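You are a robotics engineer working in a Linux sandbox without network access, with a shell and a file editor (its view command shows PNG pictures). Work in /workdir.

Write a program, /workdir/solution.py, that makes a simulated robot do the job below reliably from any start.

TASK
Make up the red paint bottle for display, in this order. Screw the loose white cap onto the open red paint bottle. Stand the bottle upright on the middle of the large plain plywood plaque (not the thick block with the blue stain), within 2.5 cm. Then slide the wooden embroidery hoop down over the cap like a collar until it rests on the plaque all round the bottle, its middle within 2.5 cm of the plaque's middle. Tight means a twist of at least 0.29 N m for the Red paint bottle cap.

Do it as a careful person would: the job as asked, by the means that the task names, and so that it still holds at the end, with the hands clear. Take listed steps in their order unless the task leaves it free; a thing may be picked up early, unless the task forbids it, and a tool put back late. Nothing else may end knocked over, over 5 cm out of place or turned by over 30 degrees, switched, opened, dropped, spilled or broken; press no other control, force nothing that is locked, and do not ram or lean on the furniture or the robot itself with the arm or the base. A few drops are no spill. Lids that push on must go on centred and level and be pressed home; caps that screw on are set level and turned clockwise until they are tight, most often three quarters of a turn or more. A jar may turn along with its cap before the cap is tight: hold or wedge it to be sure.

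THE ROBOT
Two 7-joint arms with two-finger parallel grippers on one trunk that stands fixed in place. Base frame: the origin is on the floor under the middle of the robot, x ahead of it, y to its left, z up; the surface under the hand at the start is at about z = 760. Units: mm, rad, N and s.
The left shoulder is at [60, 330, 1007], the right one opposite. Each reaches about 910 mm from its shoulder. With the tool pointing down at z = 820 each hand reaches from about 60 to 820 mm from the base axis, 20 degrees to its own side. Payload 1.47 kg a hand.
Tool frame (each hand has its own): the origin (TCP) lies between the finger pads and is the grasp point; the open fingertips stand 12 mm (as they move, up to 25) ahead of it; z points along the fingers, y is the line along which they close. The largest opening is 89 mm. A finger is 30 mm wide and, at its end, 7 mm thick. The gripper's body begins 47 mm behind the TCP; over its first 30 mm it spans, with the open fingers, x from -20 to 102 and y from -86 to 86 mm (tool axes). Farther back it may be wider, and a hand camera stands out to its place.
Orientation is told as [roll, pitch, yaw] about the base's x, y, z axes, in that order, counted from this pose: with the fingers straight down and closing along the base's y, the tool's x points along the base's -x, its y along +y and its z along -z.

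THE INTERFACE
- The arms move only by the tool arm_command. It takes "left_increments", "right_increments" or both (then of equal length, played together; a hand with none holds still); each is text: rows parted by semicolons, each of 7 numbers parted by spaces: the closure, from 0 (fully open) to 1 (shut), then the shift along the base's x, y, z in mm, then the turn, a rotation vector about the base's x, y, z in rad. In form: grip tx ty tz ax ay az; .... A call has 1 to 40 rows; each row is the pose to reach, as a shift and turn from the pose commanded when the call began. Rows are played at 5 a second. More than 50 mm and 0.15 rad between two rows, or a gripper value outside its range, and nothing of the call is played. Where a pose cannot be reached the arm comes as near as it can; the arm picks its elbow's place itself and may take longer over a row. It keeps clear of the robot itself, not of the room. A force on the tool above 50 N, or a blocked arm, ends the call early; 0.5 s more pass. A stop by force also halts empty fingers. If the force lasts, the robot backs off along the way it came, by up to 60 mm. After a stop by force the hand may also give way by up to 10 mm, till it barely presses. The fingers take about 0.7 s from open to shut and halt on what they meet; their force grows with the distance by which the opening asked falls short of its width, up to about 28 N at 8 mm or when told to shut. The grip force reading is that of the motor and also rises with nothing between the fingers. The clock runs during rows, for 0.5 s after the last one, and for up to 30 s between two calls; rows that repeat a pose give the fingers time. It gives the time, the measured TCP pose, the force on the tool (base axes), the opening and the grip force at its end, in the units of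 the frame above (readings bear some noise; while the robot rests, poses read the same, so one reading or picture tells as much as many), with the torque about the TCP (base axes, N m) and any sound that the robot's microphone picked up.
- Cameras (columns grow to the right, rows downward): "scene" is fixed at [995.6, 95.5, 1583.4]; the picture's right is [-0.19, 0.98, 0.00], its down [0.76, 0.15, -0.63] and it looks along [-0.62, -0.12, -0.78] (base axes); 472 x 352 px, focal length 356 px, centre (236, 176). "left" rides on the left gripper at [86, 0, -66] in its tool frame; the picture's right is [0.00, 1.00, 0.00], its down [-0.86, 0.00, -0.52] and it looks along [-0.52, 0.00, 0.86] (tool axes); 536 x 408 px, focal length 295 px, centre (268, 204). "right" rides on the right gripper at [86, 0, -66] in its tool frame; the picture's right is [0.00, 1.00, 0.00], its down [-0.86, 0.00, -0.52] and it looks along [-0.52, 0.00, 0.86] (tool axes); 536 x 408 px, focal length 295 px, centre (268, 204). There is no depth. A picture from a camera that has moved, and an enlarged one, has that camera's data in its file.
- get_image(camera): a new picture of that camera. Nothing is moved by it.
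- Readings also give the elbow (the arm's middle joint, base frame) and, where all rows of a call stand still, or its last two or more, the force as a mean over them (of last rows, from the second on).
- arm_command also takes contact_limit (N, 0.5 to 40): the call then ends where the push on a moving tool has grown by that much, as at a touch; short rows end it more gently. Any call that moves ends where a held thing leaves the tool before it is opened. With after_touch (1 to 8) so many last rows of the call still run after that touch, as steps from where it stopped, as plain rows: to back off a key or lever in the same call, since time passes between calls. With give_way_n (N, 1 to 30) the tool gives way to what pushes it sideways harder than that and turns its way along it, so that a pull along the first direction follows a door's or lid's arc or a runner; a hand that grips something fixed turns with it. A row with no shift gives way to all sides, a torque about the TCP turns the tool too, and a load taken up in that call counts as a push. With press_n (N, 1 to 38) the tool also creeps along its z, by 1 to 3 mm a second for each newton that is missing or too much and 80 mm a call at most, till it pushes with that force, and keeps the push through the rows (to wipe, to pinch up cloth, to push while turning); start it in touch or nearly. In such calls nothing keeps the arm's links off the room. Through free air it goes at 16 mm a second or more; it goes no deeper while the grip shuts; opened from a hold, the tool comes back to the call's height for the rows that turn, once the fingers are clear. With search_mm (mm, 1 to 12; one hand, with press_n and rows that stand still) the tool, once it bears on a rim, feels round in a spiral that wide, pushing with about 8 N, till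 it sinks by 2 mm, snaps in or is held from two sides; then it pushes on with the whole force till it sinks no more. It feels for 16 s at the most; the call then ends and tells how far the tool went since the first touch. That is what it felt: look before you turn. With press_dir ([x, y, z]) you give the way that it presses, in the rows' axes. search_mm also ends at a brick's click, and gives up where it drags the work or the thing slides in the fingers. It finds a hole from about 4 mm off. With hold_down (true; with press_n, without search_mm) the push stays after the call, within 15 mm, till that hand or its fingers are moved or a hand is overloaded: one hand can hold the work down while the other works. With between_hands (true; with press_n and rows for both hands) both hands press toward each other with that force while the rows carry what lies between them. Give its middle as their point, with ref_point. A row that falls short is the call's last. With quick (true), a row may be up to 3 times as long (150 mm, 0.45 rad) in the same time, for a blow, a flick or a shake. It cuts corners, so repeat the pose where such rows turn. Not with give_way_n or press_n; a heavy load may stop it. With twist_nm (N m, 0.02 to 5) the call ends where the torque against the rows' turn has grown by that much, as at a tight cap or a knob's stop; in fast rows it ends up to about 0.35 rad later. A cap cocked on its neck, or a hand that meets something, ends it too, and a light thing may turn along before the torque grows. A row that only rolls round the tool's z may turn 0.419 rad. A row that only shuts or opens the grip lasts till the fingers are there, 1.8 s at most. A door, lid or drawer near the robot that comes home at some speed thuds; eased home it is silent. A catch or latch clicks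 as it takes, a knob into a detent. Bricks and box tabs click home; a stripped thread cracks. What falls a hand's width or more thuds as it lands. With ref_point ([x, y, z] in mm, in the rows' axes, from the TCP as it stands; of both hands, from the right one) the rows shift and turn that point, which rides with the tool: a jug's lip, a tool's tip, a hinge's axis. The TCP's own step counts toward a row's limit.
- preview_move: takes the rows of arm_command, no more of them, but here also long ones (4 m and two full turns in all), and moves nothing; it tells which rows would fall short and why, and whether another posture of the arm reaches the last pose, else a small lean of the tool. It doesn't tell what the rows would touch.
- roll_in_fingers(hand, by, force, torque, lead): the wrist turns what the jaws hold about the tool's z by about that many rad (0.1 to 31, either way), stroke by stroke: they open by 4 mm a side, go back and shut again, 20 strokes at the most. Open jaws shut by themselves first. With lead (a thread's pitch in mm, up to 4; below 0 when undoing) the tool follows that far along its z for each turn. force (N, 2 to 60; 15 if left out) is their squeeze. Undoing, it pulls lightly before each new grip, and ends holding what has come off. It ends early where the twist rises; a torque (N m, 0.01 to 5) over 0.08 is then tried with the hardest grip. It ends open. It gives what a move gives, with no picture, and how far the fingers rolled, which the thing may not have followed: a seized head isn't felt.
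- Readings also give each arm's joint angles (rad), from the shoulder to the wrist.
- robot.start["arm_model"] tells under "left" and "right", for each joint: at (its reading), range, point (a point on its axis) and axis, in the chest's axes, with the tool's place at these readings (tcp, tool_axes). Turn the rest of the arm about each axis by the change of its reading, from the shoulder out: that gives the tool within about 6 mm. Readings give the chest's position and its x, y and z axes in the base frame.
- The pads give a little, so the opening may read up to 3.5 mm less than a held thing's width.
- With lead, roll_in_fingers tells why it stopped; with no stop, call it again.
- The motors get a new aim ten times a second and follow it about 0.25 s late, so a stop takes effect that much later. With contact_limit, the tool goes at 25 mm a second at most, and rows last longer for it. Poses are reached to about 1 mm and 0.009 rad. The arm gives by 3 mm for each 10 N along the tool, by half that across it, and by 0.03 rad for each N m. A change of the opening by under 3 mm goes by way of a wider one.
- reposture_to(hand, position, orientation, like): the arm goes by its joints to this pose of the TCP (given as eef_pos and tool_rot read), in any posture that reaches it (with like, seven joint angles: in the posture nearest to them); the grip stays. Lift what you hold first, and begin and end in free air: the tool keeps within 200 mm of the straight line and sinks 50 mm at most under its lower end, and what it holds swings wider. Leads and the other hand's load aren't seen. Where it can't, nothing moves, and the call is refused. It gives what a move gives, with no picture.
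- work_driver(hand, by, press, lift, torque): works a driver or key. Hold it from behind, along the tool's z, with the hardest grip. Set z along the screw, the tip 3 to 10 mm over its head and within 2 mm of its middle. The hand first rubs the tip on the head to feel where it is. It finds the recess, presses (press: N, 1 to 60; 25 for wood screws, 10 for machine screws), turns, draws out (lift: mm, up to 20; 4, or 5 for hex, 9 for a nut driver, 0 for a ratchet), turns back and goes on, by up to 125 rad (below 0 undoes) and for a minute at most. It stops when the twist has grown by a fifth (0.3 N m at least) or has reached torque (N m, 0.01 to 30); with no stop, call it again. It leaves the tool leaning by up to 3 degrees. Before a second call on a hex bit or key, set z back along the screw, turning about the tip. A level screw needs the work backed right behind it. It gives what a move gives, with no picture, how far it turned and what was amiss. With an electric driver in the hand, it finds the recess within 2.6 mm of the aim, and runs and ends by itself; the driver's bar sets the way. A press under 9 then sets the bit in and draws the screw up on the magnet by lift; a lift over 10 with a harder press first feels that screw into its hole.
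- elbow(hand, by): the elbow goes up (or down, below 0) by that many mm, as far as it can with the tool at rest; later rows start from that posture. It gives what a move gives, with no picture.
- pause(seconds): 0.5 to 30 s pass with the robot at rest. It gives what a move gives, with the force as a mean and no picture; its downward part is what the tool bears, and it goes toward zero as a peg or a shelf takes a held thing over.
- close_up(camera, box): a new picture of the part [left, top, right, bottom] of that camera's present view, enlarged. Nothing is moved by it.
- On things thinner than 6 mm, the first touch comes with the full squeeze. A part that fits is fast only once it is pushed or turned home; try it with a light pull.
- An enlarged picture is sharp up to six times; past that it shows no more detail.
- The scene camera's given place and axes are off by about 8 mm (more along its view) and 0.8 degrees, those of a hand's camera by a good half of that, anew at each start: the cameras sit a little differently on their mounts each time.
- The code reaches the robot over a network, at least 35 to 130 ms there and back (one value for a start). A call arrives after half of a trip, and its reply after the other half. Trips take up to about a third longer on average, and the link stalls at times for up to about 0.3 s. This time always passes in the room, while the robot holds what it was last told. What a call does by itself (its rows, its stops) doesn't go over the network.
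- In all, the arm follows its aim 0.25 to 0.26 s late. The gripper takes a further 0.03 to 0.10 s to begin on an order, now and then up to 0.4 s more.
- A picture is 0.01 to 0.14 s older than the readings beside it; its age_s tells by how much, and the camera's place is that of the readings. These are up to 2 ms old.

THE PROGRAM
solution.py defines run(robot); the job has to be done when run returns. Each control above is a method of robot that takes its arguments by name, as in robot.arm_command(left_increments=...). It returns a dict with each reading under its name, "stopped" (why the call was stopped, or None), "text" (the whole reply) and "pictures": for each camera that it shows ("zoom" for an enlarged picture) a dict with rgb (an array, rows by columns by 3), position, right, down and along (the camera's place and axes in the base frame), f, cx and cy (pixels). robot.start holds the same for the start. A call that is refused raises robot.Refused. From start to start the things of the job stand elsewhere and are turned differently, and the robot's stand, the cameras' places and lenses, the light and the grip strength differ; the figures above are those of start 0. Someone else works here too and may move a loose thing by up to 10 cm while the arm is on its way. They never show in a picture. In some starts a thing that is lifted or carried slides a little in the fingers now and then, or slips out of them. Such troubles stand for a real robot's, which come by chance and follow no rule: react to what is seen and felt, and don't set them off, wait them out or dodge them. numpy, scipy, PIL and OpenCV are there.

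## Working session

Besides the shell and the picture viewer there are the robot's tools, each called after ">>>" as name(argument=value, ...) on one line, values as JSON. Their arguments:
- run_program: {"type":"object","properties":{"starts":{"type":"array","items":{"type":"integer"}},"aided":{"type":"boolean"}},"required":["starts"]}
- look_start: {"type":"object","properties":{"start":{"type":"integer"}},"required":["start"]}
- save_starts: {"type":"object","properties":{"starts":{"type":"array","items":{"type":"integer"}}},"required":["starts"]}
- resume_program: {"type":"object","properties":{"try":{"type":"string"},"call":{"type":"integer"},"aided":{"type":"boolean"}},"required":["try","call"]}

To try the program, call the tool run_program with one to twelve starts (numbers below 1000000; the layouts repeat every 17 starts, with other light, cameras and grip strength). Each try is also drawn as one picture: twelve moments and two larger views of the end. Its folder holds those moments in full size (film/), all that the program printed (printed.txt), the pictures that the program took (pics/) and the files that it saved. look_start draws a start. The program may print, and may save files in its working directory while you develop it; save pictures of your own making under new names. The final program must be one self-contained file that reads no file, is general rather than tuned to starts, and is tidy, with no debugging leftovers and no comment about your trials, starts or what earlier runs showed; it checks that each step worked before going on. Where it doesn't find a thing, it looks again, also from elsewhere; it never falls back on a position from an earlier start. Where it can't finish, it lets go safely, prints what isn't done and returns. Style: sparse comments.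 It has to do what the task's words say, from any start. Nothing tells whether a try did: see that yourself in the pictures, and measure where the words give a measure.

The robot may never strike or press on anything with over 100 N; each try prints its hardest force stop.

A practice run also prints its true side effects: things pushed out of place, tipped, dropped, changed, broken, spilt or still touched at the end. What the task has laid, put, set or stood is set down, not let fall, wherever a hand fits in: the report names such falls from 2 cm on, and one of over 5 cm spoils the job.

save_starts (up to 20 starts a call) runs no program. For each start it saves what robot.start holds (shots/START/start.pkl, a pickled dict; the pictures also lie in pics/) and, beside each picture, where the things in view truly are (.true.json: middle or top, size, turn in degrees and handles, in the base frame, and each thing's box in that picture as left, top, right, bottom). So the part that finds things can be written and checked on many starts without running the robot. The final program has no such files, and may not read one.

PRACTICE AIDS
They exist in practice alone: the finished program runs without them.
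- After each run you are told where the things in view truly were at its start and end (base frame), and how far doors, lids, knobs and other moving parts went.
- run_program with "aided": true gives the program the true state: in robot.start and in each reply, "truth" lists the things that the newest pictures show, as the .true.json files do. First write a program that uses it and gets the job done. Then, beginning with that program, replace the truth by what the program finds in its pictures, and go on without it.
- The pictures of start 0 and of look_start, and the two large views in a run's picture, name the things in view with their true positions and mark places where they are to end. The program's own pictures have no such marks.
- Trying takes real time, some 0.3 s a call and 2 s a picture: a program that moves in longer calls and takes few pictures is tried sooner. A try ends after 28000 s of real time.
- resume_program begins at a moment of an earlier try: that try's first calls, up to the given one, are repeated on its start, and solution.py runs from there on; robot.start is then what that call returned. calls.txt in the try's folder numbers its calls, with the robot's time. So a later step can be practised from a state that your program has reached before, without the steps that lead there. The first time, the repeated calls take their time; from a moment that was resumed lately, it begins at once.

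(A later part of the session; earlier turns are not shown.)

```bash
cd /workdir
mkdir -p dev/src; cat > dev/src/a_head.py <<'E'
"""Cap the red paint bottle, stand it on the plywood plaque and collar it with the hoop."""
import cv2
import numpy as np
from scipy import ndimage
from scipy.optimize import least_squares
from scipy.spatial.transform import Rotation

# Lengths in mm. A thing's place is the middle of its underside.
TABLE = 760.0
BOTTLE_R, BOTTLE_H, NECK_R = 19.0, 86.0, 12.0
CAP_R, CAP_H, CAPPED_H = 14.3, 14.0, 89.5
HOOP_R, TUBE_R = 60.0, 5.0
PLAQUE_SIZE, PLAQUE_H = (120.0, 80.0), 9.0
OPENING = 88.9
TIGHT, TWIST_AIM, PITCH = 0.29, 0.45, 3.0

UP = np.array([0.0, 0.0, 1.0])
TOOL_DOWN = np.diag([-1.0, 1.0, -1.0])
rad = np.radians
norm = np.linalg.norm


class Retry(Exception):
    """A step went wrong in a way that a new look and another go may mend."""


class GiveUp(Exception):
    """The job cannot be finished."""


def wrap(a):
    return (a + np.pi) % (2 * np.pi) - np.pi


def heading(a):
    return np.array([np.cos(a), np.sin(a), 0.0])


def bearing(v):
    return float(np.arctan2(v[1], v[0]))


def at_height(p, z):
    return np.array([p[0], p[1], z], float)


def apart(a, b):
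    return float(np.hypot(a[0] - b[0], a[1] - b[1]))


def turn(v):
    return cv2.Rodrigues(np.array(v, float))[0]


def turn_between(a, b):
    return Rotation.from_matrix(b @ a.T).as_rotvec()


def aim(azimuth, tilt=0.0):
    """Tool axes for fingers leaning from straight down toward the azimuth, camera on top."""
    z = np.sin(tilt) * heading(azimuth) - np.cos(tilt) * UP
    x = np.cos(tilt) * heading(azimuth) + np.sin(tilt) * UP
    return np.column_stack([x, np.cross(z, x), z])


def tip_reach(width):
    """How far the fingertips stand ahead of the TCP at this opening."""
    return float(np.interp(width, [0, 10, 28, 38, 52, 70, OPENING],
                           [24.5, 24.5, 24.2, 23.6, 22.0, 18.3, 12.0]))


def hand_balls(p, R, width):
    """The hand as rows of x, y, z, radius."""
    w, tip = width / 2, tip_reach(width)
    balls = [(0, 0, -70, 30), (0, 0, -110, 38), (0, 0, -160, 42), (0, 0, -210, 48),
             (90, 0, -84, 19), (60, 0, -104, 9), (-43, 0, -93, 19), (-43, 0, -108, 19)]
    for s in (-1, 1):
        balls += [(0, s * 28, -70, 27), (0, s * min(46 + w, 78), -43 - w / 3, 10),
                  (0, s * (w + 22), -34, 11), (0, s * (w + 8), -16, 13)]
        balls += [(x, s * (w + 4), tip - d, 7) for x in (-9, 9) for d in (6, 20)]
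    balls = np.array(balls, float)
    return np.column_stack([p + balls[:, :3] @ R.T, balls[:, 3]])


def gap(a, b):
    if not len(a) or not len(b):
        return np.inf
    return float((norm(a[:, None, :3] - b[None, :, :3], axis=2) - a[:, 3:] - b[:, 3]).min())


E
cat > dev/src/b_arm.py <<'E'
class Arm:
    """Kinematics of one arm, for choosing postures."""

    def __init__(self, start, name):
        model = start["arm_model"][name]
        axes, origin = np.array(start["chest axes"]).T, np.array(start["chest position"])
        self.at, self.limits = np.array(model["at"]), np.array(model["range"])
        self.points = np.array(model["point"]) @ axes.T + origin
        self.axes = np.array(model["axis"]) @ axes.T
        self.axes /= norm(self.axes, axis=1)[:, None]
        self.tcp = axes @ np.array(model["tcp"]) + origin
        self.tool = axes @ np.array(model["tool_axes"]).T
        self.shoulder = self.points[1]
        self.sense = np.sign(self.axes[0, 2])

    def forward(self, q):
        R, t = np.eye(3), np.zeros(3)
        points, axes = np.empty((7, 3)), np.empty((7, 3))
        for i in range(7):
            points[i], axes[i] = R @ self.points[i] + t, R @ self.axes[i]
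            R = R @ turn(self.axes[i] * (q[i] - self.at[i]))
            t = points[i] - R @ self.points[i]
        return R @ self.tcp + t, R @ self.tool, points, axes

    def solve(self, p, R, q, steps=40):
        q = np.array(q, float)
        for _ in range(steps):
            p1, R1, points, axes = self.forward(q)
            error = np.r_[(p - p1) / 300, cv2.Rodrigues(R @ R1.T)[0].ravel()]
            if norm(error) < 2e-3:
                return q
            J = np.vstack([np.cross(axes, p1 - points).T / 300, axes.T])
            d = J.T @ np.linalg.solve(J @ J.T + 1e-3 * np.eye(6), error)
            q = np.clip(q + d * min(1, 0.4 / np.abs(d).max()), *self.limits.T)
        return None

    def strain(self, q):
        """How awkward a posture is; infinite where it is unsafe."""
        if q is None:
            return np.inf
        tcp, _, points, _ = self.forward(q)
        elbow, wrist = points[3], points[5]
        margin = np.minimum(q - self.limits[:, 0], self.limits[:, 1] - q).min()
        stretch = norm(wrist - self.shoulder)
        trunk = min(apart(wrist, self.shoulder), apart(tcp, self.shoulder),
                    apart(wrist, (0, 0)), apart(wrist, self.shoulder * [1, -1, 1]))
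        if (margin < 0.1 or stretch > 646 or trunk < 170 or q[3] > 2.85
                or wrist[2] < TABLE + 110 or elbow[2] < TABLE + 180 or apart(elbow, (0, 0)) < 160):
            return np.inf
        return (max(0, 0.6 - margin) * 3 + max(0, stretch - 600) / 30 + max(0, 280 - trunk) / 80
                + max(0, TABLE + 150 - wrist[2]) / 30 + 0.3 * abs(q[2]) + 0.1 * abs(q[4]))

    def posture(self, p, R):
        """An easy elbow-up posture for this pose, or None."""
        out = bearing(p - 247 * R[:, 2] - self.shoulder)
        roll = -self.sense * wrap(bearing(R[:, 0] + R[:, 2] * R[2, 0] / 2) - out)
        seeds = [[self.sense * out, 0.3, 0, 1.8, 0, 1.0, roll]]
        if R[2, 2] > -0.5:
            seeds = [[self.sense * out + s * 0.3, 0.6, -s * 0.45, 2.1, s * 2.1, 1.3, -s * 2.6]
                     for s in (1, -1)]
        best = min((self.solve(p, R, q) for q in seeds), key=self.strain)
        return best if np.isfinite(self.strain(best)) else None

    def follow(self, q, poses):
        """The last posture and the worst strain on straight lines through these poses."""
        worst = self.strain(q)
        for p, R in poses:
            if not np.isfinite(worst):
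                break
            p0, R0 = self.forward(q)[:2]
            w = turn_between(R0, R)
            n = int(max(norm(p - p0) / 70, norm(w) / 0.3)) + 1
            for k in range(1, n + 1):
                q = self.solve(p0 + (p - p0) * k / n, turn(w * k / n) @ R0, q, 12)
                worst = max(worst, self.strain(q))
                if not np.isfinite(worst):
                    break
        return q, worst


class Link:
    """The robot with its newest readings."""

    def __init__(self, robot):
        self.robot, self.now = robot, robot.start

    def call(self, control, **arguments):
        reply = getattr(self.robot, control)(**arguments)
        if "left_eef_pos" in reply:
            self.now = reply
        return reply


class Hand:
    def __init__(self, link, name):
        self.link, self.name = link, name
        self.arm = Arm(link.now, name)
        self.closure = 0.0
        self.holding = None

    def reading(self, key):
        return np.array(self.link.now[f"{self.name}_{key}"], float)

    @property
    def p(self):
        return self.reading("eef_pos")

    @property
    def R(self):
        return Rotation.from_euler("xyz", self.reading("tool_rot")).as_matrix() @ TOOL_DOWN

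    @property
    def width(self):
        return float(self.reading("width"))

    @property
    def balls(self):
        return hand_balls(self.p, self.R, self.width)

    def play(self, rows, **options):
        """Play rows of (closure, shift, turn); gives why the call stopped early, if it did."""
        text = ";".join(" ".join(f"{v:.4f}" for v in (c, *d, *w)) for c, d, w in rows)
        reply = self.link.call("arm_command", **{self.name + "_increments": text}, **options)
        self.closure = rows[-1][0]
        return reply["stopped"]

    def shift(self, d=(0, 0, 0), w=(0, 0, 0), speed=200.0, spin=0.65, ease=False, hold=0, **options):
        d, w = np.array(d, float), np.array(w, float)
        n = int(max(norm(d) / speed, norm(w) / spin) * 5 * (1.5 if ease else 1)) + 1
        s = np.arange(n + 1) / n
        if ease:
            s = s * s * (3 - 2 * s)
        s = np.r_[s, np.ones(hold)]
        for i in range(0, len(s) - 1, 40):
            stopped = self.play([(self.closure, d * t, w * t) for t in s[i + 1:i + 41] - s[i]], **options)
            if stopped:
                return stopped
        return None

    def move(self, p, R=None, **options):
        return self.shift(p - self.p, (0, 0, 0) if R is None else turn_between(self.R, R), **options)

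    def go(self, p, R=None, **options):
        stopped = self.move(p, R, **options)
        if stopped or norm(p - self.p) > 6:
            raise Retry(f"the {self.name} hand did not get there ({stopped or 'out of reach'})")

    def settle(self, p, R, within=0.7):
        for _ in range(3):
            d, w = p - self.p, turn_between(self.R, R)
            if norm(d) < within and norm(w) < 0.012:
                break
            self.shift(0.6 * d, 0.6 * w)

    def touch(self, d, force=3.0, speed=12.0):
        """Feel along d; true where something was met."""
        return bool(self.shift(d, speed=speed, contact_limit=force))

    def open(self, width=OPENING):
        self.play([(float(np.clip(1 - width / OPENING, 0, 1)), (0, 0, 0), (0, 0, 0))] * 2)
        self.holding = None

    def shut(self):
        self.play([(1.0, (0, 0, 0), (0, 0, 0))] * 2)
        return self.width

    def rise(self, z):
        if self.p[2] < z - 5:
            self.move(at_height(self.p, z))

    def travel(self, p, R, q):
        """Go through free air, high over the table, to this pose in a posture like q."""
        for lift in (TABLE + 190, TABLE + 250, TABLE + 320):
            self.rise(lift)
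            over = at_height(p, max(p[2], lift))
            goal = self.arm.solve(over, R, q)
            if goal is None:
                over, goal = p, q
            now = self.reading("joint angles")
            way = [hand_balls(*self.arm.forward(now + (goal - now) * t)[:2], OPENING)
                   for t in np.linspace(0.1, 0.9, 9)]
            if min((b[:, 2] - b[:, 3]).min() for b in way) > TABLE + 125:
                break
        angles = Rotation.from_matrix(R @ TOOL_DOWN).as_euler("xyz")
        try:
            self.link.call("reposture_to", hand=self.name, position=over.tolist(),
                           orientation=angles.tolist(), like=goal.tolist())
        except self.link.robot.Refused as refusal:
            raise Retry(f"the {self.name} arm cannot get there ({refusal})")
        if norm(p - self.p) > 4:
            self.go(p, R)

    def park(self):
        out = np.sign(self.arm.shoulder[1]) * rad(25)
        p, R = at_height(self.arm.shoulder + 340 * heading(out), TABLE + 330), aim(out)
        if norm(p - self.p) > 20:
            self.travel(p, R, self.arm.posture(p, R))


E
cat > dev/src/d_job.py <<'E'
LEAN = rad(45)
SIDE_LEAN, SIDE_HEIGHT = rad(78), 46.0
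STROKE = 0.6


class Job:
    def __init__(self, robot):
        self.link = Link(robot)
        self.left, self.right = Hand(self.link, "left"), Hand(self.link, "right")
        self.eyes = Eyes(self.link, (self.left, self.right))
        self.things = {}

    def other(self, hand):
        return self.right if hand is self.left else self.left

    def obstacles(self, *but):
        balls = [thing.balls() for kind, thing in self.things.items() if kind not in but]
        return np.vstack(balls)

    def look(self, kind, hand):
        """Look again at a thing; gives how far it is from where it was thought to be."""
        thing = self.eyes.locate(kind, hand, self.things[kind])
        if thing is None:
            raise Retry(f"the {kind} is not where it was")
        moved = apart(thing.p, self.things[kind].p)
        self.things[kind] = thing
        return moved

    def confirm(self, kind, hand, within=20.0):
        if self.look(kind, hand) > within:
            raise Retry(f"the {kind} has been moved")
        return self.things[kind]

    def carry(self, hand, p, R=None, speed=110.0):
        width = hand.width
        stopped = hand.move(p, R, speed=speed, spin=0.45, ease=True)
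        if hand.width < width - 4 or hand.width < 3:
            raise Retry(f"the {hand.holding} slipped out of the fingers")
        if stopped or norm(p - hand.p) > 6:
            raise Retry(f"the {hand.holding} could not be carried on ({stopped or 'out of reach'})")

    # Capping

    def side_pose(self, p, azimuth):
        return at_height(p - 10 * heading(azimuth), p[2] + SIDE_HEIGHT), aim(azimuth, SIDE_LEAN)

    def plan_capping(self, p):
        """The azimuth and posture in which the left hand best holds a bottle standing at p."""
        best = (np.inf, None, None)
        for azimuth in rad(np.arange(-135, -14, 15)):
            grip, R = self.side_pose(p, azimuth)
            back = heading(azimuth)
            way = [grip, grip - 35 * back + 12 * UP, grip - 70 * back + 25 * UP]
            room = min(gap(hand_balls(x, R, OPENING), self.obstacles("bottle")) for x in way)
            if room < 2:
                continue
            q, strain = self.left.arm.follow(self.left.arm.posture(grip, R),
                                             [(way[2], R), (way[2] + 120 * UP, R)])
            over = at_height(p, TABLE + 100)
            strain += self.right.arm.follow(self.right.arm.posture(over, aim(azimuth + STROKE)),
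                                            [(over, aim(azimuth - STROKE)), (over + 40 * UP, aim(azimuth))])[1]
            cost = strain + max(0, 15 - room) / 5 + 0.5 * abs(azimuth + rad(80))
            if cost < best[0]:
                best = (cost, azimuth, q)
        return best

    def hold_bottle(self):
        hand = self.left
        _, azimuth, q = self.plan_capping(self.things["bottle"].p)
        if azimuth is None:
            raise GiveUp("no way to hold the bottle")
        back = heading(azimuth)
        grip, R = self.side_pose(self.things["bottle"].p, azimuth)
        hand.open()
        hand.travel(grip - 70 * back + 145 * UP, R, q)
        grip, R = self.side_pose(self.confirm("bottle", hand, 30).p, azimuth)
        hand.go(grip - 70 * back + 25 * UP, R)
        grip, R = self.side_pose(self.confirm("bottle", hand, 10).p, azimuth)
        hand.go(grip - 35 * back + 12 * UP, R, speed=80)
        if hand.move(grip, R, speed=25, contact_limit=4):
            hand.shift(-50 * back + 20 * UP, speed=60)
            raise Retry("the left hand met something on its way to the bottle")
        grip, R = self.side_pose(self.confirm("bottle", hand, 8).p, azimuth)
        hand.settle(grip, R, 1.0)
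        hand.open(2 * BOTTLE_R + 10)
        if abs(hand.shut() - 2 * BOTTLE_R + 1) > 4:
            raise Retry("the left hand did not get hold of the bottle")
        hand.holding = "bottle"
        self.azimuth = azimuth

    def leave_bottle(self):
        hand = self.left
        hand.open()
        hand.shift(-70 * heading(self.azimuth) + 25 * UP, speed=100)
        hand.rise(TABLE + 190)

    def pick_cap(self):
        hand, cap = self.right, self.things["cap"]
        around = np.vstack([self.things["bottle"].balls(), self.left.balls])
        grip, best = at_height(cap.p, cap.p[2] + 27), (np.inf, None, None)
        for azimuth in self.azimuth + rad(np.arange(-45, 226, 15)):
            R = aim(azimuth)
            room = min(gap(hand_balls(grip + z * UP, R, 52), around) for z in (0, 35, 70, 110))
            if room < 10:
                continue
            q, strain = hand.arm.follow(hand.arm.posture(grip, R), [(grip + 130 * UP, R)])
            cost = strain + max(0, 35 - room) / 5 + 0.5 * abs(azimuth - self.azimuth - STROKE)
            if cost < best[0]:
                best = (cost, azimuth, q)
        _, azimuth, q = best
        if azimuth is None:
            raise GiveUp("no way to pick the cap")
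        R = aim(azimuth)
        hand.open(52)
        hand.travel(grip + 130 * UP, R, q)
        cap = self.confirm("cap", hand)
        hand.go(cap.p + 55 * UP, R)
        cap = self.confirm("cap", hand, 8)
        if hand.move(cap.p + 27 * UP, R, speed=25, contact_limit=4):
            raise Retry("the right hand met something on its way to the cap")
        hand.settle(cap.p + 27 * UP, R)
        if abs(hand.shut() - 2 * CAP_R) > 3.5:
            raise Retry("the right hand did not get hold of the cap")
        hand.holding = "cap"
        self.eyes.held("cap", hand, self.things["cap"])
        return azimuth

    def set_cap(self, picked_at):
        hand, neck = self.right, self.things["bottle"].p + BOTTLE_H * UP
        R = aim(self.azimuth)
        self.carry(hand, hand.p + 14 * UP)
        near = min(apart(hand.p, neck), 130)
        beside = at_height(neck + near * heading(bearing(hand.p - neck)), hand.p[2])
        low = hand_balls(beside, hand.R, 30)
        if gap(low, np.vstack([self.things["bottle"].balls(), self.left.balls])) > 15:
            self.carry(hand, beside)
        self.carry(hand, at_height(hand.p, neck[2] + 62))
        while abs(picked_at - self.azimuth) > 1e-3:
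            picked_at += np.clip(self.azimuth - picked_at, -2, 2)
            self.carry(hand, hand.p, aim(picked_at))
        self.carry(hand, neck + 62 * UP, R)
        self.confirm("bottle", hand, 10)
        neck = self.things["bottle"].p + BOTTLE_H * UP
        cap = self.eyes.held("cap", hand, self.things["cap"])
        offset = hand.R.T @ (cap.p - hand.p)
        R = aim(self.azimuth)
        rim = neck - R @ offset
        self.carry(hand, rim + 5 * UP, R, speed=60)
        hand.settle(rim + 5 * UP, R, 0.5)
        self.eyes.held("cap", hand, cap)
        hand.touch(-16 * UP, 4)
        if hand.p[2] > rim[2] - 3:
            hand.play([(1.0, (0, 0, 0), (0, 0, 0))] * 2, press_n=5, search_mm=4)
        if not rim[2] - 9 < hand.p[2] < rim[2] - 3.5:
            raise Retry("the cap did not go over the neck")
        return hand.p + hand.R @ offset

    def regrip(self, axis, azimuth):
        """Let go of the cap and take it again, square over this point of its axis."""
        hand = self.right
        d, w = axis - hand.p, turn_between(hand.R, aim(azimuth))
        loose, n = 1 - (2 * CAP_R + 9) / OPENING, int(norm(w) / 0.14) + 1
        rows = [(loose, (0, 0, 0), (0, 0, 0))] * 2
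        rows += [(loose, d * k / n, w * k / n) for k in range(1, n + 1)] + [(loose, d, w)]
        hand.play(rows + [(1.0, d, w)] * 3)
        if abs(hand.width - 2 * CAP_R) > 3.5:
            raise Retry("the cap is not on the neck")

    def twist(self):
        return float(self.right.reading("ft_torque")[2] - self.left.reading("ft_torque")[2]) / 2

    def screw_cap(self, seat):
        hand, turned = self.right, 0.0
        axis = at_height(self.things["bottle"].p, seat[2] + 27)

        def angle():
            return wrap(bearing(hand.R[:, 0]) - self.azimuth)

        def stroke(by, **options):
            before = angle()
            stopped = hand.shift(-UP * PITCH * by / (2 * np.pi), -UP * by, **options)
            return stopped, before - angle()

        stopped, by = stroke(STROKE, press_n=4, twist_nm=0.2, ref_point=(seat - hand.p).tolist())
        turned += by
        while not stopped:
            if turned > 6 * np.pi:
                raise Retry("the cap turns without getting tight")
            self.regrip(axis - UP * PITCH * turned / (2 * np.pi), self.azimuth + STROKE)
            stopped, by = stroke(2 * STROKE, spin=0.5, twist_nm=0.2)
            turned += by
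        self.regrip(axis - UP * PITCH * turned / (2 * np.pi), self.azimuth + STROKE)
        twists = [0.0]
        while twists[-1] < TWIST_AIM and angle() > -STROKE:
            turned += stroke(np.clip((TWIST_AIM - twists[-1]) / 3, 0.04, 0.08), hold=3)[1]
            twists.append(self.twist())
        print("turned", turned, "twists", np.round(twists, 2))
        if max(twists) < TIGHT + 0.05:
            raise Retry("the cap is not tight")

    def cap_bottle(self):
        self.right.park()
        self.hold_bottle()
        self.screw_cap(self.set_cap(self.pick_cap()))
        self.right.open(50)
        self.right.shift(50 * UP, speed=80)
        self.eyes.held("cap", self.left, self.things["cap"])
        self.right.rise(TABLE + 250)
        self.things["bottle"].capped = True
        del self.things["cap"]
        self.leave_bottle()

    # Carrying

    def plan_carry(self, source, goal, grips, lift, around):
        """The hand, grip and two azimuths with which a thing is best taken from source to goal.

        grips(azimuth) lists the TCP's offsets from the thing, each with a cost.
        """
        plans = []
        for hand in (self.left, self.right):
            arm = hand.arm
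            for swing in rad([0, -15, 15, -30, 30]):
                end = bearing(goal - arm.shoulder) + swing
                for k, (offset, _) in enumerate(grips(end)):
                    p, R = goal + offset, aim(end, LEAN)
                    q, strain = arm.follow(arm.posture(p, R), [(p + lift * UP, R)])
                    if np.isfinite(strain):
                        plans.append((strain + 0.3 * abs(swing), hand, end, k, q))
        best = (np.inf,)
        for cost, hand, end, k, q in sorted(plans, key=lambda plan: plan[0])[:8]:
            for swing in rad([0, -20, 20, -40, 40, -60, 60, -80, 80]):
                begin = bearing(source - hand.arm.shoulder) + swing
                offset, extra = grips(begin)[k]
                p, R = source + offset, aim(begin, LEAN)
                room = min(gap(hand_balls(p + z * UP - z / 2 * heading(begin), R, 60), around)
                           for z in (0, 40, 80))
                extra += max(0, 25 - room) / 5 + 0.2 * abs(wrap(begin - end))
                if room < 4 or cost + extra > best[0]:
                    continue
                high = p + 150 * UP - 30 * heading(begin)
                q1, strain = hand.arm.follow(q, [(p + 20 * UP, R), (p, R), (high, R)])
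                if cost + extra + strain < best[0]:
                    best = (cost + extra + strain, hand, k, begin, end, q1)
        return best[1:] if len(best) > 1 else None

    def stand_bottle(self):
        def grips(azimuth):
            return [(aim(azimuth, LEAN) @ [0, 0, -6] + 42 * UP, 0.0)]

        top = self.things["plaque"].p + PLAQUE_H * UP
        plan = self.plan_carry(self.things["bottle"].p, top, grips, 60, self.obstacles("bottle"))
        if plan is None:
            raise GiveUp("no hand can take the bottle to the plaque")
        hand, _, begin, end, q = plan
        print("bottle plan", hand.name, np.degrees([begin, end]), q)
        self.other(hand).park()
        offset, R = grips(begin)[0][0], aim(begin, LEAN)
        hand.open()
        hand.travel(self.things["bottle"].p + offset + 150 * UP - 30 * heading(begin), R, q)
        hand.go(self.confirm("bottle", hand, 30).p + offset - 55 * R[:, 2], R)
        hand.go(self.confirm("bottle", hand, 10).p + offset, R, speed=60)
        hand.open(2 * BOTTLE_R + 12)
        if abs(hand.shut() - 2 * BOTTLE_R + 1) > 4:
            raise Retry("the hand did not get hold of the bottle")
        hand.holding = "bottle"
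        self.eyes.held("bottle", hand, self.things["bottle"])
        self.carry(hand, hand.p + 17 * UP)
        offset, R = grips(end)[0][0], aim(end, LEAN)
        way = at_height(top + offset, hand.p[2]) - hand.p
        self.carry(hand, hand.p + way * max(0, 1 - 105 / norm(way)), R)
        self.look("plaque", hand)
        top = self.things["plaque"].p + PLAQUE_H * UP
        self.carry(hand, at_height(hand.p, top[2] + offset[2] + 16))
        self.carry(hand, top + offset + 16 * UP, R)
        self.look("plaque", hand)
        top = self.things["plaque"].p + PLAQUE_H * UP
        bottle = self.eyes.held("bottle", hand, self.things["bottle"])
        self.carry(hand, hand.p + top + 6 * UP - bottle.p)
        if not hand.touch(-16 * UP, 3):
            raise Retry("the bottle did not meet the plaque")
        hand.open(2 * BOTTLE_R + 10)
        hand.open()
        self.things["bottle"].p = top
        hand.shift(-55 * R[:, 2], speed=80)
        hand.go(hand.p + 80 * UP)
        self.look("bottle", hand)
        self.look("plaque", hand)

    def collar(self):
        hoop = self.things["hoop"]

        def grips(azimuth):
            corner = aim(azimuth, LEAN) @ [-15, 0, tip_reach(10)]
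            sides = [azimuth + s * np.pi / 2 for s in (1, -1)]
            return [(HOOP_R * heading(a) - corner, 100.0 * (abs(wrap(a - hoop.yaw)) < rad(35))) for a in sides]

        top = self.things["plaque"].p + PLAQUE_H * UP
        plan = self.plan_carry(hoop.p, top, grips, 115, self.obstacles("hoop"))
        if plan is None:
            raise GiveUp("no hand can take the hoop to the plaque")
        hand, side, begin, end, q = plan
        print("hoop plan", hand.name, side, np.degrees([begin, end]), q)
        self.other(hand).park()
        offset, R = grips(begin)[side][0], aim(begin, LEAN)
        hand.open(32)
        hand.travel(hoop.p + offset + 150 * UP - 30 * heading(begin), R, q)
        hand.go(self.confirm("hoop", hand, 30).p + offset + 30 * UP, R)
        hoop = self.confirm("hoop", hand, 10)
        hand.go(hoop.p + offset + 14 * UP, R)
        if not hand.touch(-20 * UP, 3) or abs(hand.p[2] - hoop.p[2] - offset[2]) > 3.5:
            raise Retry("the fingers did not get down beside the hoop")
        hand.shift(0.7 * UP)
        if not 5 < hand.shut() < 2 * TUBE_R + 3:
            raise Retry("the hand did not get hold of the hoop")
        hand.holding = "hoop"
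        self.eyes.held("hoop", hand, hoop)
        self.carry(hand, hand.p + 17 * UP)
        self.eyes.held("hoop", hand, hoop)
        offset, R = grips(end)[side][0], aim(end, LEAN)
        way = at_height(top + offset, hand.p[2]) - hand.p
        self.carry(hand, hand.p + way * max(0, 1 - 165 / norm(way)), R)
        self.look("plaque", hand)
        self.look("bottle", hand)
        top = self.things["plaque"].p + PLAQUE_H * UP
        over = top + offset + (CAPPED_H + 18) * UP
        self.carry(hand, at_height(hand.p, over[2]))
        self.eyes.held("hoop", hand, hoop)
        self.carry(hand, over, R)
        self.look("plaque", hand)
        top = self.things["plaque"].p + PLAQUE_H * UP
        hoop = self.eyes.held("hoop", hand, hoop)
        self.carry(hand, hand.p + top + 14 * UP - hoop.p, speed=50)
        hoop = self.eyes.held("hoop", hand, hoop)
        self.look("plaque", hand)
        self.carry(hand, hand.p + top + 7 * UP - hoop.p)
        if not hand.touch(-16 * UP, 2):
            raise Retry("the hoop did not meet the plaque")
        hand.open(26)
        self.things["hoop"].p = top
        hand.shift(25 * UP - 10 * heading(end), speed=40)
        hand.shift(110 * UP - 60 * heading(end), speed=120)
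        for kind in ("hoop", "bottle", "plaque"):
            self.look(kind, hand)
        hand.park()

    def do(self):
        self.things = self.eyes.survey()
        self.cap_bottle()
        self.stand_bottle()
        self.collar()


E
cat > dev/src/c_truth.py <<'E'
import pickle, traceback
NAMES={'bottle':'red paint bottle','cap':'Red paint bottle cap','hoop':'embroidery hoop','plaque':'plywood plaque'}
class Thing:
    def __init__(self, kind, p, yaw=0.0):
        self.kind, self.p, self.yaw, self.capped = kind, np.array(p, float), yaw, False

    def balls(self):
        if self.kind == "bottle":
            shape = [(0, 0, z, BOTTLE_R + 1) for z in (15, 35, 55)] + [(0, 0, 78, 17)]
        elif self.kind == "cap":
            shape = [(7 * np.cos(a), 7 * np.sin(a), 6, 9) for a in np.arange(6)]
        elif self.kind == "hoop":
            shape = [(*(HOOP_R * heading(a) + TUBE_R * UP), TUBE_R + 1) for a in np.arange(0, 6.28, 0.13)]
        else:
            shape = [(*(x * heading(self.yaw) + y * heading(self.yaw + np.pi / 2)), 10)
                     for x in range(-52, 53, 13) for y in range(-32, 33, 16)]
        return np.array(shape, float) + [*self.p, 0]

class Eyes:
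    def __init__(s,link,hands): s.link=link; s.n=0
    def truth(s,kind,r):
        for t in r.get('truth',[]):
            if t['name']==NAMES[kind]:
                z=t['centre'][2]-{'bottle':43,'cap':7,'hoop':5,'plaque':4}[kind]
                th=Thing(kind,[*t['centre'][:2],z],rad(t['yaw']+(90 if kind=='hoop' else 0))); th.t=t
                return th
    def survey(s): return {k:s.truth(k,s.link.now) for k in NAMES}
    def locate(s,kind,hand,old,tag='look'):
        r=s.link.call('get_image',camera=hand.name); pic=r['pictures'][hand.name]
        th=s.truth(kind,r); z=None
        if th is not None:
            th.capped=old.capped
            print(tag,kind,hand.name,th.t['centre'],th.t['yaw'],th.t['tilt'],'tcp',hand.p,'w',hand.width,'t',s.link.now['time_s'])
            if kind in('cap','bottle'):
                P=th.p+UP*(7 if kind=='cap' else 80); d=P-pic['position']; t=d@pic['along']
                u=pic['cx']+pic['f']*(d@pic['right'])/t; v=pic['cy']+pic['f']*(d@pic['down'])/t; h=max(36,30*pic['f']/t)
                box=[int(max(0,u-h*1.3)),int(max(0,v-h)),int(min(536,u+h*1.3)),int(min(408,v+h))]
                if box[2]>box[0]+10 and box[3]>box[1]+10: z=s.link.call('close_up',camera=hand.name,box=box)['pictures']['zoom']
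        s.n+=1
        pickle.dump(dict(tag=tag,kind=kind,hand=hand.name,pic=pic,zoom=z,truth=r.get('truth'),p=hand.p,R=hand.R,width=hand.width,capped=old.capped),open('rec%02d.pkl'%s.n,'wb'))
        return th
    def held(s,kind,hand,old): return s.locate(kind,hand,old,'held')

E
cat > dev/src/e_devrun.py <<'E'
def run(robot):
    np.set_printoptions(precision=2,suppress=True,linewidth=200)
    job=Job(robot)
    call=job.link.call
    def logged(control,**k):
        r=call(control,**k)
        if r.get('stopped'): print('   STOP',control,r.get('time_s'),r['stopped'][:150])
        return r
    job.link.call=logged
    try: job.do(); print('DONE')
    except (Retry,GiveUp) as e:
        print('FAILED',repr(e))
        r=job.link.call('pause',seconds=2); print(r['text'],[(t['name'],t['centre'],t['tilt']) for t in r.get('truth',[])[:4]])
E
cat dev/src/{a_head,b_arm,c_truth,d_job,e_devrun}.py > solution.py
cat > dev/plan_test.py <<'E'
import sys,pickle,json,time; sys.path.insert(0,'/workdir')
from solution import *
np.set_printoptions(precision=2,suppress=True,linewidth=200)
class Rb: pass
for i in range(17):
    rb=Rb(); rb.start=pickle.load(open(f'/workdir/shots/{i}/start.pkl','rb'))
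    rb.start['truth']=json.load(open(f'/workdir/shots/{i}/pics/000_scene.true.json'))['things']
    j=Job(rb); j.things=j.eyes.survey(); t=time.time()
    c,az,q=j.plan_capping(j.things['bottle'].p)
    print(i,'cap %.1f'%c,az and round(np.degrees(az)),q,'%.1fs'%(time.time()-t))
    del j.things['cap']
    top=j.things['plaque'].p+9*UP; t=time.time()
    pl=j.plan_carry(j.things['bottle'].p,top,lambda a:[(aim(a, LEAN) @ [0, 0, -6] + 42 * UP, 0.0)],60,j.obstacles('bottle'))
    print('   bottle',pl and (pl[0].name,np.degrees(pl[2:4]),pl[4]),'%.1fs'%(time.time()-t)); t=time.time()
    hoop=j.things['hoop']; j.things['bottle'].p=top
    def grips(azimuth):
            corner = aim(azimuth, LEAN) @ [-15, 0, tip_reach(10)]
            sides = [azimuth + s * np.pi / 2 for s in (1, -1)]
            return [(HOOP_R * heading(a) - corner, 100.0 * (abs(wrap(a - hoop.yaw)) < rad(35))) for a in sides]
    pl=j.plan_carry(hoop.p,top,grips,115,j.obstacles('hoop'))
    print('   hoop',pl and (pl[0].name,pl[1],np.degrees(pl[2:4]),pl[4]),'%.1fs'%(time.time()-t))
E
python3 dev/plan_test.py
```

```text
0 cap 1.7 -75 [ 1.18 -0.08 -0.44  2.59  2.37  0.84 -2.74] 0.4s
   bottle ('left', array([-55.91, -30.28]), array([ 0.92, -0.  ,  0.07,  2.48,  0.08, -0.13, -0.06])) 0.9s
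   hoop ('right', 1, array([50.9 , 21.76]), array([ 0.2 ,  0.2 ,  0.6 ,  2.33,  0.09, -0.13, -0.24])) 0.7s
1 cap 1.2 -90 [ 0.89  0.33 -0.49  2.15  1.85  1.26 -2.41] 0.4s
   bottle ('left', array([-48.78, -34.38]), array([ 0.86,  0.17, -0.  ,  2.27,  0.01, -0.08, -0.01])) 0.1s
   hoop ('right', 1, array([46.66, 18.16]), array([ 0.66,  0.66,  0.09,  1.57,  0.11,  0.13, -0.2 ])) 0.5s
2 cap 1.7 -75 [ 0.92 -0.08 -0.47  2.6   2.06  0.98 -2.62] 0.4s
   bottle ('right', array([93.03, 16.44]), array([-1.44,  1.02,  1.77,  2.45, -0.37,  0.72, -1.05])) 0.8s
   hoop ('right', 1, array([36.77, 16.44]), array([ 0.26,  0.34,  0.3 ,  2.11,  0.08, -0.07, -0.22])) 0.3s
3 cap inf None None 0.3s
   bottle ('left', array([-96.21, -10.66]), array([ 0.03,  0.11,  0.4 ,  2.25, -2.09, -0.83,  1.12])) 0.8s
   hoop ('right', 1, array([81.98, 25.79]), array([-0.68,  0.51,  1.53,  2.46, -0.23,  0.02, -0.53])) 0.6s
4 cap 1.4 -75 [ 0.94  0.06 -0.46  2.46  2.1   1.   -2.58] 0.3s
   bottle ('left', array([-46.8 , -21.92]), array([ 0.83,  0.06, -0.  ,  2.41,  0.08, -0.11, -0.07])) 0.2s
   hoop ('right', 1, array([57.64, 37.14]), array([ 0.82,  0.57,  0.13,  1.72,  0.1 ,  0.07, -0.21])) 0.2s
5 cap 1.4 -90 [ 0.99  0.25 -0.49  2.25  1.91  1.18 -2.46] 0.3s
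   bottle ('left', array([-52.75, -29.66]), array([ 0.93,  0.14, -0.01,  2.31,  0.03, -0.09, -0.03])) 0.2s
   hoop ('right', 1, array([49.6 , 20.55]), array([ 0.66,  0.55,  0.14,  1.75,  0.08,  0.06, -0.19])) 0.5s
6 cap 1.4 -90 [ 0.97  0.26 -0.49  2.24  1.9   1.19 -2.45] 0.3s
   bottle ('left', array([-52.  , -23.02]), array([ 0.93,  0.14, -0.01,  2.31,  0.05, -0.09, -0.05])) 0.2s
   hoop ('right', 1, array([49.08, 24.03]), array([ 0.01,  0.17,  0.73,  2.38, -0.04, -0.15, -0.13])) 0.8s
7 cap inf None None 0.4s
   bottle ('right', array([95.55, 13.03]), array([ 0.23, -0.02,  0.1 ,  2.42, -2.05, -0.89,  1.01])) 1.0s
   hoop ('right', 0, array([77.55, 28.03]), array([-0.41,  0.36,  1.31,  2.4 , -1.  , -0.07,  0.43])) 0.5s
8 cap 1.2 -90 [ 0.96  0.31 -0.49  2.18  1.9   1.21 -2.43] 0.4s
   bottle ('left', array([-51.3 , -35.28]), array([ 0.9 ,  0.18, -0.  ,  2.25,  0.01, -0.07, -0.01])) 0.2s
   hoop ('left', 1, array([-17.7 , -35.28]), array([-0.47,  0.03,  0.17,  2.39, -1.66, -0.41,  1.21])) 0.7s
9 cap 2.4 -45 [ 0.59 -0.14 -0.45  2.65  2.29  0.86 -2.72] 0.2s
   bottle ('right', array([39.81, 19.79]), array([ 0.7 ,  0.24, -0.  ,  2.17,  0.  , -0.05, -0.  ])) 0.1s
   hoop ('right', 1, array([49.58, 19.79]), array([ 0.64,  0.55,  0.16,  1.76,  0.05,  0.06, -0.16])) 0.2s
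10 cap 2.6 -75 [ 0.82 -0.28 -0.49  2.78  1.92  0.96 -2.62] 0.3s
   bottle ('left', array([-66.55,  -1.9 ]), array([ 0.52, -0.02, -0.14,  2.37, -1.87, -0.55,  1.31])) 0.7s
   hoop ('right', 0, array([54.39, 46.61]), array([ 1.36,  0.46, -0.3 ,  1.93,  0.32, -0.  , -0.13])) 1.1s
11 cap 3.4 -15 [ 0.63 -0.18  0.47  2.69 -2.07  0.94  2.65] 0.3s
   bottle ('left', array([-41.14, -25.55]), array([ 0.71, -0.15, -0.  ,  2.65, -0.05, -0.14,  0.04])) 0.7s
   hoop ('right', 1, array([53.56, 27.48]), array([-0.32,  0.13,  1.08,  2.47, -0.25, -0.17,  0.04])) 0.8s
12 cap 1.0 -75 [ 0.5   0.3  -0.51  2.2   1.73  1.35 -2.43] 0.2s
   bottle ('right', array([34.49, 32.43]), array([ 0.6 ,  0.17, -0.  ,  2.27,  0.  , -0.08, -0.  ])) 0.1s
   hoop ('right', 1, array([29.95, 32.43]), array([ 1.24,  0.78, -0.52,  1.46,  0.14,  0.24,  0.35])) 0.3s
13 cap 2.5 -15 [ 0.29 -0.17  0.44  2.67 -2.51  0.78  2.84] 0.1s
   bottle ('left', array([-30.05, -25.9 ]), array([ 0.51, -0.06,  0.01,  2.55,  0.01, -0.13, -0.01])) 0.1s
   hoop ('right', 1, array([48.34, 25.09]), array([ 0.52,  0.38,  0.25,  2.03,  0.1 , -0.04, -0.23])) 0.3s
14 cap inf None None 0.3s
   bottle ('left', array([-97.69, -14.71]), array([ 0.22,  0.1 ,  0.23,  2.26, -2.07, -0.84,  1.11])) 0.9s
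   hoop ('right', 1, array([64.  , 24.21]), array([ 0.7 ,  0.29,  0.36,  2.18,  0.19, -0.09, -0.32])) 0.6s
15 cap 2.8 -75 [ 0.54 -0.3  -0.54  2.8   1.6   1.12 -2.54] 0.3s
   bottle ('right', array([66.86, 14.32]), array([ 0.21,  0.04,  0.21,  2.28, -1.91, -0.53,  1.36])) 0.9s
   hoop ('right', 0, array([56.75, 29.32]), array([ 1.32,  0.36, -0.27,  2.06, -0.12, -0.05,  0.24])) 0.6s
16 cap inf None None 0.3s
   bottle ('left', array([-121.93,  -19.12]), array([-1.3 ,  1.  ,  1.77,  2.35, -0.21,  1.05, -1.42])) 0.4s
   hoop ('left', 0, array([-22.78,  -4.12]), array([-0.77, -0.03,  0.14,  2.48, -1.83, -0.68,  1.05])) 0.7s
```

```bash
cd /workdir; cat > dev/t.py <<'E'
import sys,pickle,json,time; sys.path.insert(0,'/workdir')
from solution import *
np.set_printoptions(precision=2,suppress=True,linewidth=200)
class Rb: pass
for i in (3,7,14,16):
    rb=Rb(); rb.start=pickle.load(open(f'/workdir/shots/{i}/start.pkl','rb'))
    rb.start['truth']=json.load(open(f'/workdir/shots/{i}/pics/000_scene.true.json'))['things']
    j=Job(rb); j.things=j.eyes.survey(); p=j.things['bottle'].p; print(i,p)
    for a in (-135,-120,-105,-90,-75):
        az=rad(a); grip,R=j.side_pose(p,az); back=heading(az)
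        way = [grip, grip - 35 * back + 12 * UP, grip - 70 * back + 25 * UP]
        room = min(gap(hand_balls(x, R, OPENING), j.obstacles("bottle")) for x in way)
        L=j.left.arm; q=L.posture(grip,R)
        q2=None if q is None else L.solve(way[2]+120*UP,R,q)
        over=at_height(p,860); A=j.right.arm
        qr=A.posture(over,aim(az+STROKE)); qr2=None if qr is None else A.solve(over,aim(az-STROKE),qr)
        print('  ',a,'room %.0f'%room,q2,'%.1f %.1f'%(L.strain(q),L.strain(q2)),qr2,'%.1f'%A.strain(qr2))
E
python3 dev/t.py
```

```text
3 [313. -48. 760.]
   -135 room 50 [ 0.74  0.46 -0.53  1.96  1.18  1.92 -2.55] 1.2 0.6 None inf
   -120 room 26 [ 0.78  0.23 -0.57  2.28  1.28  1.68 -2.54] 1.4 0.6 None inf
   -105 room 7 [ 0.81 -0.05 -0.58  2.58  1.42  1.39 -2.53] 1.6 0.5 None inf
   -90 room 2 None inf inf [ 0.75 -0.14  0.09  2.53  0.02  0.75  3.  ] inf
   -75 room 8 None inf inf [ 0.75 -0.14  0.09  2.53  0.02  0.75  2.73] 0.9
7 [291.   7. 760.]
   -135 room 4 [ 0.69  0.37 -0.56  2.09  1.06  1.93 -2.63] 1.5 0.8 None inf
   -120 room -3 [ 0.69  0.13 -0.6   2.39  1.14  1.71 -2.59] 1.6 0.7 None inf
   -105 room 1 None inf inf None inf
   -90 room 20 None inf inf None inf
   -75 room 45 None inf inf [ 0.94 -0.04  0.03  2.42  0.    0.76  2.88] 1.6
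14 [303. -54. 760.]
   -135 room 110 [ 0.77  0.44 -0.54  1.99  1.19  1.89 -2.55] 1.3 0.6 None inf
   -120 room 66 [ 0.81  0.2  -0.57  2.31  1.29  1.65 -2.54] 1.4 0.6 None inf
   -105 room 46 [ 0.84 -0.08 -0.57  2.61  1.43  1.36 -2.53] 1.6 0.5 None inf
   -90 room 47 None inf inf [ 0.74 -0.17  0.11  2.56  0.03  0.75  3.  ] inf
   -75 room 73 None inf inf [ 0.74 -0.17  0.11  2.56  0.03  0.75  2.73] 0.9
16 [354.  66. 760.]
   -135 room 36 [ 0.47  0.54 -0.52  1.83  0.99  2.08 -2.65] 1.5 0.9 None inf
   -120 room 28 [ 0.47  0.33 -0.57  2.14  1.07  1.89 -2.62] 1.6 0.8 None inf
   -105 room 36 [ 0.46  0.08 -0.61  2.44  1.15  1.66 -2.58] 1.7 0.7 None inf
   -90 room 64 None inf inf None inf
   -75 room 92 None inf inf [ 1.05  0.21 -0.12  2.1   0.04  0.82  2.81] 1.1
```

>>> run_program(starts=[0,2], aided=true)

```text
start 0: the program ran to its end; ended at 194 s after 142 calls; force stops 0; side effects: none; picture: runs/006_start0/film.png
truly, at the start (base frame, mm): red paint bottle middle [388.0, -155.0, 803.0], turned -30.0 degrees; plywood plaque middle [731.0, -62.0, 764.0], turned 101.0 degrees; embroidery hoop middle [457.0, 159.0, 765.0], turned 80.0 degrees; Red paint bottle cap middle [520.0, -150.0, 767.0], turned -90.0 degrees; cream mount board middle [650.0, -250.0, 761.0], turned -81.0 degrees; rubber stamp middle [640.0, -385.0, 774.0], turned -104.0 degrees
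truly, at the end (base frame, mm): red paint bottle middle [732.0, -63.0, 812.0], turned -5.0 degrees; plywood plaque middle [731.0, -62.0, 764.0], turned 101.0 degrees; embroidery hoop middle [732.0, -62.0, 774.0], turned 51.0 degrees; rubber stamp middle [640.0, -385.0, 774.0], turned -104.0 degrees; plywood tag middle [650.0, -510.0, 762.0], turned -109.0 degrees
0, -155.0, 803.0] -30.0 0 tcp [ 368.8 -126.4  956.6] w 88.7 t 129.5
look bottle left [388.0, -155.0, 803.0] -30.0 0 tcp [ 364.6 -119.5  843.8] w 88.7 t 130.9
held bottle left [388.0, -155.0, 803.0] -30.0 0 tcp [ 385.5 -150.5  807. ] w 38.1 t 135.5
look plaque left [731.0, -62.0, 764.0] 101.0 0 tcp [626.3 -86.5 824.6] w 38.1 t 141.0
look plaque left [731.0, -62.0, 764.0] 101.0 0 tcp [727.3 -59.7 832.3] w 38.1 t 144.1
held bottle left [731.0, -62.0, 828.0] -5.0 0 tcp [727.3 -59.7 832.3] w 38.1 t 144.1
   STOP arm_command 147.2 stopped in row 5 (left hand): the force on the tool changed by as much as was asked; the commanded pose now lies on the row's line, as far along as th
look bottle left [732.0, -63.0, 812.0] -5.0 0 tcp [693.2 -39.4 935.3] w 88.7 t 152.4
look plaque left [731.0, -62.0, 764.0] 101.0 0 tcp [693.2 -39.4 935.3] w 88.7 t 152.4
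hoop plan right 1 [50.9  21.76] [ 0.2   0.2   0.6   2.33  0.09 -0.13 -0.24]
look hoop right [457.0, 159.0, 765.0] 80.0 0 tcp [479.8  93.1 938. ] w 31.9 t 161.8
look hoop right [457.0, 159.0, 765.0] 80.0 0 tcp [499.9 117.  817. ] w 31.9 t 163.6
   STOP arm_command 166.9 stopped in row 8 (right hand): the force on the tool changed by as much as was asked; the commanded pose now lies on the row's line, as far along as t
held hoop right [456.0, 160.0, 765.0] 80.0 0 tcp [499.5 114.9 788.9] w 10.0 t 169.2
held hoop right [455.0, 160.0, 781.0] 80.0 0 tcp [498.6 114.8 805.2] w 10.0 t 170.3
look plaque right [731.0, -62.0, 764.0] 101.0 0 tcp [627.8  -7.4 805.2] w 10.0 t 173.7
look bottle right [732.0, -63.0, 812.0] -5.0 0 tcp [627.8  -7.4 805.2] w 10.0 t 173.7
held hoop right [611.0, 54.0, 881.0] 51.0 0 tcp [626.9  -6.5 905. ] w 10.0 t 176.0
look plaque right [731.0, -62.0, 764.0] 101.0 0 tcp [ 747.5 -120.1  904.4] w 10.0 t 179.2
held hoop right [731.0, -59.0, 880.0] 51.0 0 tcp [ 747.5 -120.1  904.4] w 10.0 t 179.2
held hoop right [731.0, -62.0, 788.0] 51.0 0 tcp [ 747.3 -123.2  812. ] w 10.0 t 182.8
look plaque right [731.0, -62.0, 764.0] 101.0 0 tcp [ 747.3 -123.2  812. ] w 10.0 t 182.8
   STOP arm_command 185.6 stopped in row 5 (right hand): the force on the tool changed by as much as was asked; the commanded pose now lies on the row's line, as far along as t
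look hoop right [732.0, -62.0, 774.0] 51.0 0 tcp [ 681.5 -148.   932.1] w 26.0 t 190.0
look bottle right [732.0, -63.0, 812.0] -5.0 0 tcp [ 681.5 -148.   932.1] w 26.0 t 190.0
look plaque right [731.0, -62.0, 764.0] 101.0 0 tcp [ 681.5 -148.   932.1] w 26.0 t 190.0
DONE

start 2: the program ran to its end; ended at 194 s after 144 calls; force stops 0; side effects: none; picture: runs/006_start2/film.png
truly, at the start (base frame, mm): red paint bottle middle [440.0, -83.0, 803.0], turned 163.0 degrees; plywood plaque middle [823.0, -105.0, 764.0], turned -136.0 degrees; embroidery hoop middle [610.0, 81.0, 765.0], turned -6.0 degrees; Red paint bottle cap middle [570.0, -150.0, 767.0], turned -90.0 degrees; cream mount board middle [700.0, -250.0, 761.0], turned -81.0 degrees; rubber stamp middle [690.0, -385.0, 774.0], turned -104.0 degrees
truly, at the end (base frame, mm): red paint bottle middle [824.0, -105.0, 812.0], turned 86.0 degrees; plywood plaque middle [823.0, -105.0, 764.0], turned -136.0 degrees; embroidery hoop middle [825.0, -106.0, 774.0], turned -28.0 degrees
truly, parts that move: right chest buckle turns from 170 (shut) to 0 (open) degrees: 22 at the start, 22 to 22 on the way, 22 at the end
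.4 -118.3  953. ] w 88.6 t 133.9
look bottle right [440.0, -84.0, 803.0] 162.0 0 tcp [ 442.4 -129.7  848.5] w 88.6 t 135.3
held bottle right [439.0, -84.0, 803.0] 162.0 0 tcp [439.1 -85.3 806.6] w 37.4 t 140.0
look plaque right [823.0, -105.0, 764.0] -136.0 0 tcp [714.6 -98.5 823.6] w 37.4 t 146.4
look plaque right [823.0, -105.0, 764.0] -136.0 0 tcp [ 818.1 -104.8  830. ] w 37.4 t 149.5
held bottle right [820.0, -104.0, 827.0] 85.0 0 tcp [ 818.1 -104.8  830. ] w 37.4 t 149.5
   STOP arm_command 152.3 stopped in row 5 (right hand): the force on the tool changed by as much as was asked; the commanded pose now lies on the row's line, as far along as t
look bottle right [824.0, -105.0, 812.0] 86.0 0 tcp [ 784.9 -119.6  936.4] w 88.3 t 157.6
look plaque right [823.0, -105.0, 764.0] -136.0 0 tcp [ 784.9 -119.6  936.4] w 88.3 t 157.6
hoop plan right 1 [36.77 16.44] [ 0.26  0.34  0.3   2.11  0.08 -0.07 -0.22]
look hoop right [610.0, 81.0, 765.0] -6.0 0 tcp [617.8  10.2 938. ] w 31.6 t 162.8
look hoop right [610.0, 81.0, 765.0] -6.0 0 tcp [638.1  26.1 818.3] w 31.6 t 164.5
   STOP arm_command 167.7 stopped in row 8 (right hand): the force on the tool changed by as much as was asked; the commanded pose now lies on the row's line, as far along as t
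held hoop right [609.0, 84.0, 765.0] -6.0 0 tcp [642.8  31.9 788.6] w 10.1 t 169.8
held hoop right [609.0, 83.0, 782.0] -7.0 0 tcp [642.1  30.8 805.5] w 10.1 t 171.0
look plaque right [823.0, -105.0, 764.0] -136.0 0 tcp [718.5 -44.9 805.7] w 10.1 t 173.3
look bottle right [824.0, -105.0, 812.0] 86.0 0 tcp [718.5 -44.9 805.7] w 10.1 t 173.3
held hoop right [704.0, 14.0, 881.0] -27.0 0 tcp [717.1 -46.1 905.1] w 10.1 t 175.6
look plaque right [823.0, -105.0, 764.0] -136.0 0 tcp [ 834.3 -164.   902. ] w 10.1 t 178.7
held hoop right [822.0, -103.0, 878.0] -27.0 0 tcp [ 834.3 -164.   902. ] w 10.1 t 178.7
held hoop right [823.0, -104.0, 785.0] -28.0 4 tcp [ 834.9 -165.1  812.6] w 10.1 t 182.3
look plaque right [823.0, -105.0, 764.0] -136.0 0 tcp [ 834.9 -165.1  812.6] w 10.1 t 182.3
   STOP arm_command 185.3 stopped in row 7 (right hand): the force on the tool changed by as much as was asked; the commanded pose now lies on the row's line, as far along as t
look hoop right [825.0, -106.0, 774.0] -28.0 0 tcp [ 768.4 -189.3  933.7] w 25.5 t 190.1
look bottle right [824.0, -105.0, 812.0] 86.0 0 tcp [ 768.4 -189.3  933.7] w 25.5 t 190.1
look plaque right [823.0, -105.0, 764.0] -136.0 0 tcp [ 768.4 -189.3  933.7] w 25.5 t 190.1
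DONE
```

```bash
cd /workdir; head -22 runs/006_start2/printed.txt | cut -c1-200; grep turned runs/006_start0/printed.txt
```

```text
look bottle left [440.0, -83.0, 803.0] 163.0 0 tcp [419.3  -5.6 951.2] w 88.8 t 8.1
look bottle left [440.0, -83.0, 803.0] 163.0 0 tcp [420.4  -5.8 830.3] w 88.8 t 9.7
look bottle left [440.0, -83.0, 803.0] 163.0 0 tcp [435.1 -72.8 807.3] w 88.8 t 13.3
look cap right [570.0, -150.0, 767.0] -90.0 0 tcp [ 567.7 -150.2  916.1] w 51.9 t 22.6
look cap right [570.0, -150.0, 767.0] -90.0 0 tcp [ 573.2 -149.3  814.3] w 51.9 t 24.0
held cap right [570.0, -150.0, 767.0] -90.0 0 tcp [ 570.2 -150.1  787.2] w 28.7 t 29.0
look bottle right [440.0, -83.0, 803.0] 162.0 0 tcp [439.  -84.6 908.1] w 28.7 t 38.1
held cap right [439.0, -84.0, 888.0] -120.0 0 tcp [439.  -84.6 908.1] w 28.7 t 38.1
held cap right [440.0, -83.0, 858.0] -120.0 0 tcp [440.1 -83.2 878. ] w 28.7 t 39.9
   STOP arm_command 42.1 stopped in row 7 (right hand): the force on the tool changed by as much as was asked; the commanded pose now lies on the row's line, as far along as t
   STOP arm_command 102.7 stopped in row 3 (right hand): the torque grew by the amount asked; the commanded pose is now the measured one
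turned 9.397999999999996 twists [0.   0.34 0.38 0.38 0.36 0.36 0.46]
held cap left [440.0, -84.0, 842.0] 68.0 0 tcp [437.5 -73.7 806.4] w 37.3 t 116.5
bottle plan right [93.03 16.44] [-1.44  1.02  1.77  2.45 -0.37  0.72 -1.05]
look bottle right [440.0, -84.0, 803.0] 162.0 0 tcp [ 442.4 -118.3  953. ] w 88.6 t 133.9
look bottle right [440.0, -84.0, 803.0] 162.0 0 tcp [ 442.4 -129.7  848.5] w 88.6 t 135.3
held bottle right [439.0, -84.0, 803.0] 162.0 0 tcp [439.1 -85.3 806.6] w 37.4 t 140.0
look plaque right [823.0, -105.0, 764.0] -136.0 0 tcp [714.6 -98.5 823.6] w 37.4 t 146.4
look plaque right [823.0, -105.0, 764.0] -136.0 0 tcp [ 818.1 -104.8  830. ] w 37.4 t 149.5
held bottle right [820.0, -104.0, 827.0] 85.0 0 tcp [ 818.1 -104.8  830. ] w 37.4 t 149.5
   STOP arm_command 152.3 stopped in row 5 (right hand): the force on the tool changed by as much as was asked; the commanded pose now lies on the row's line, as far along as t
look bottle right [824.0, -105.0, 812.0] 86.0 0 tcp [ 784.9 -119.6  936.4] w 88.3 t 157.6
turned 9.304 twists [0.   0.38 0.36 0.44 0.5 ]
```

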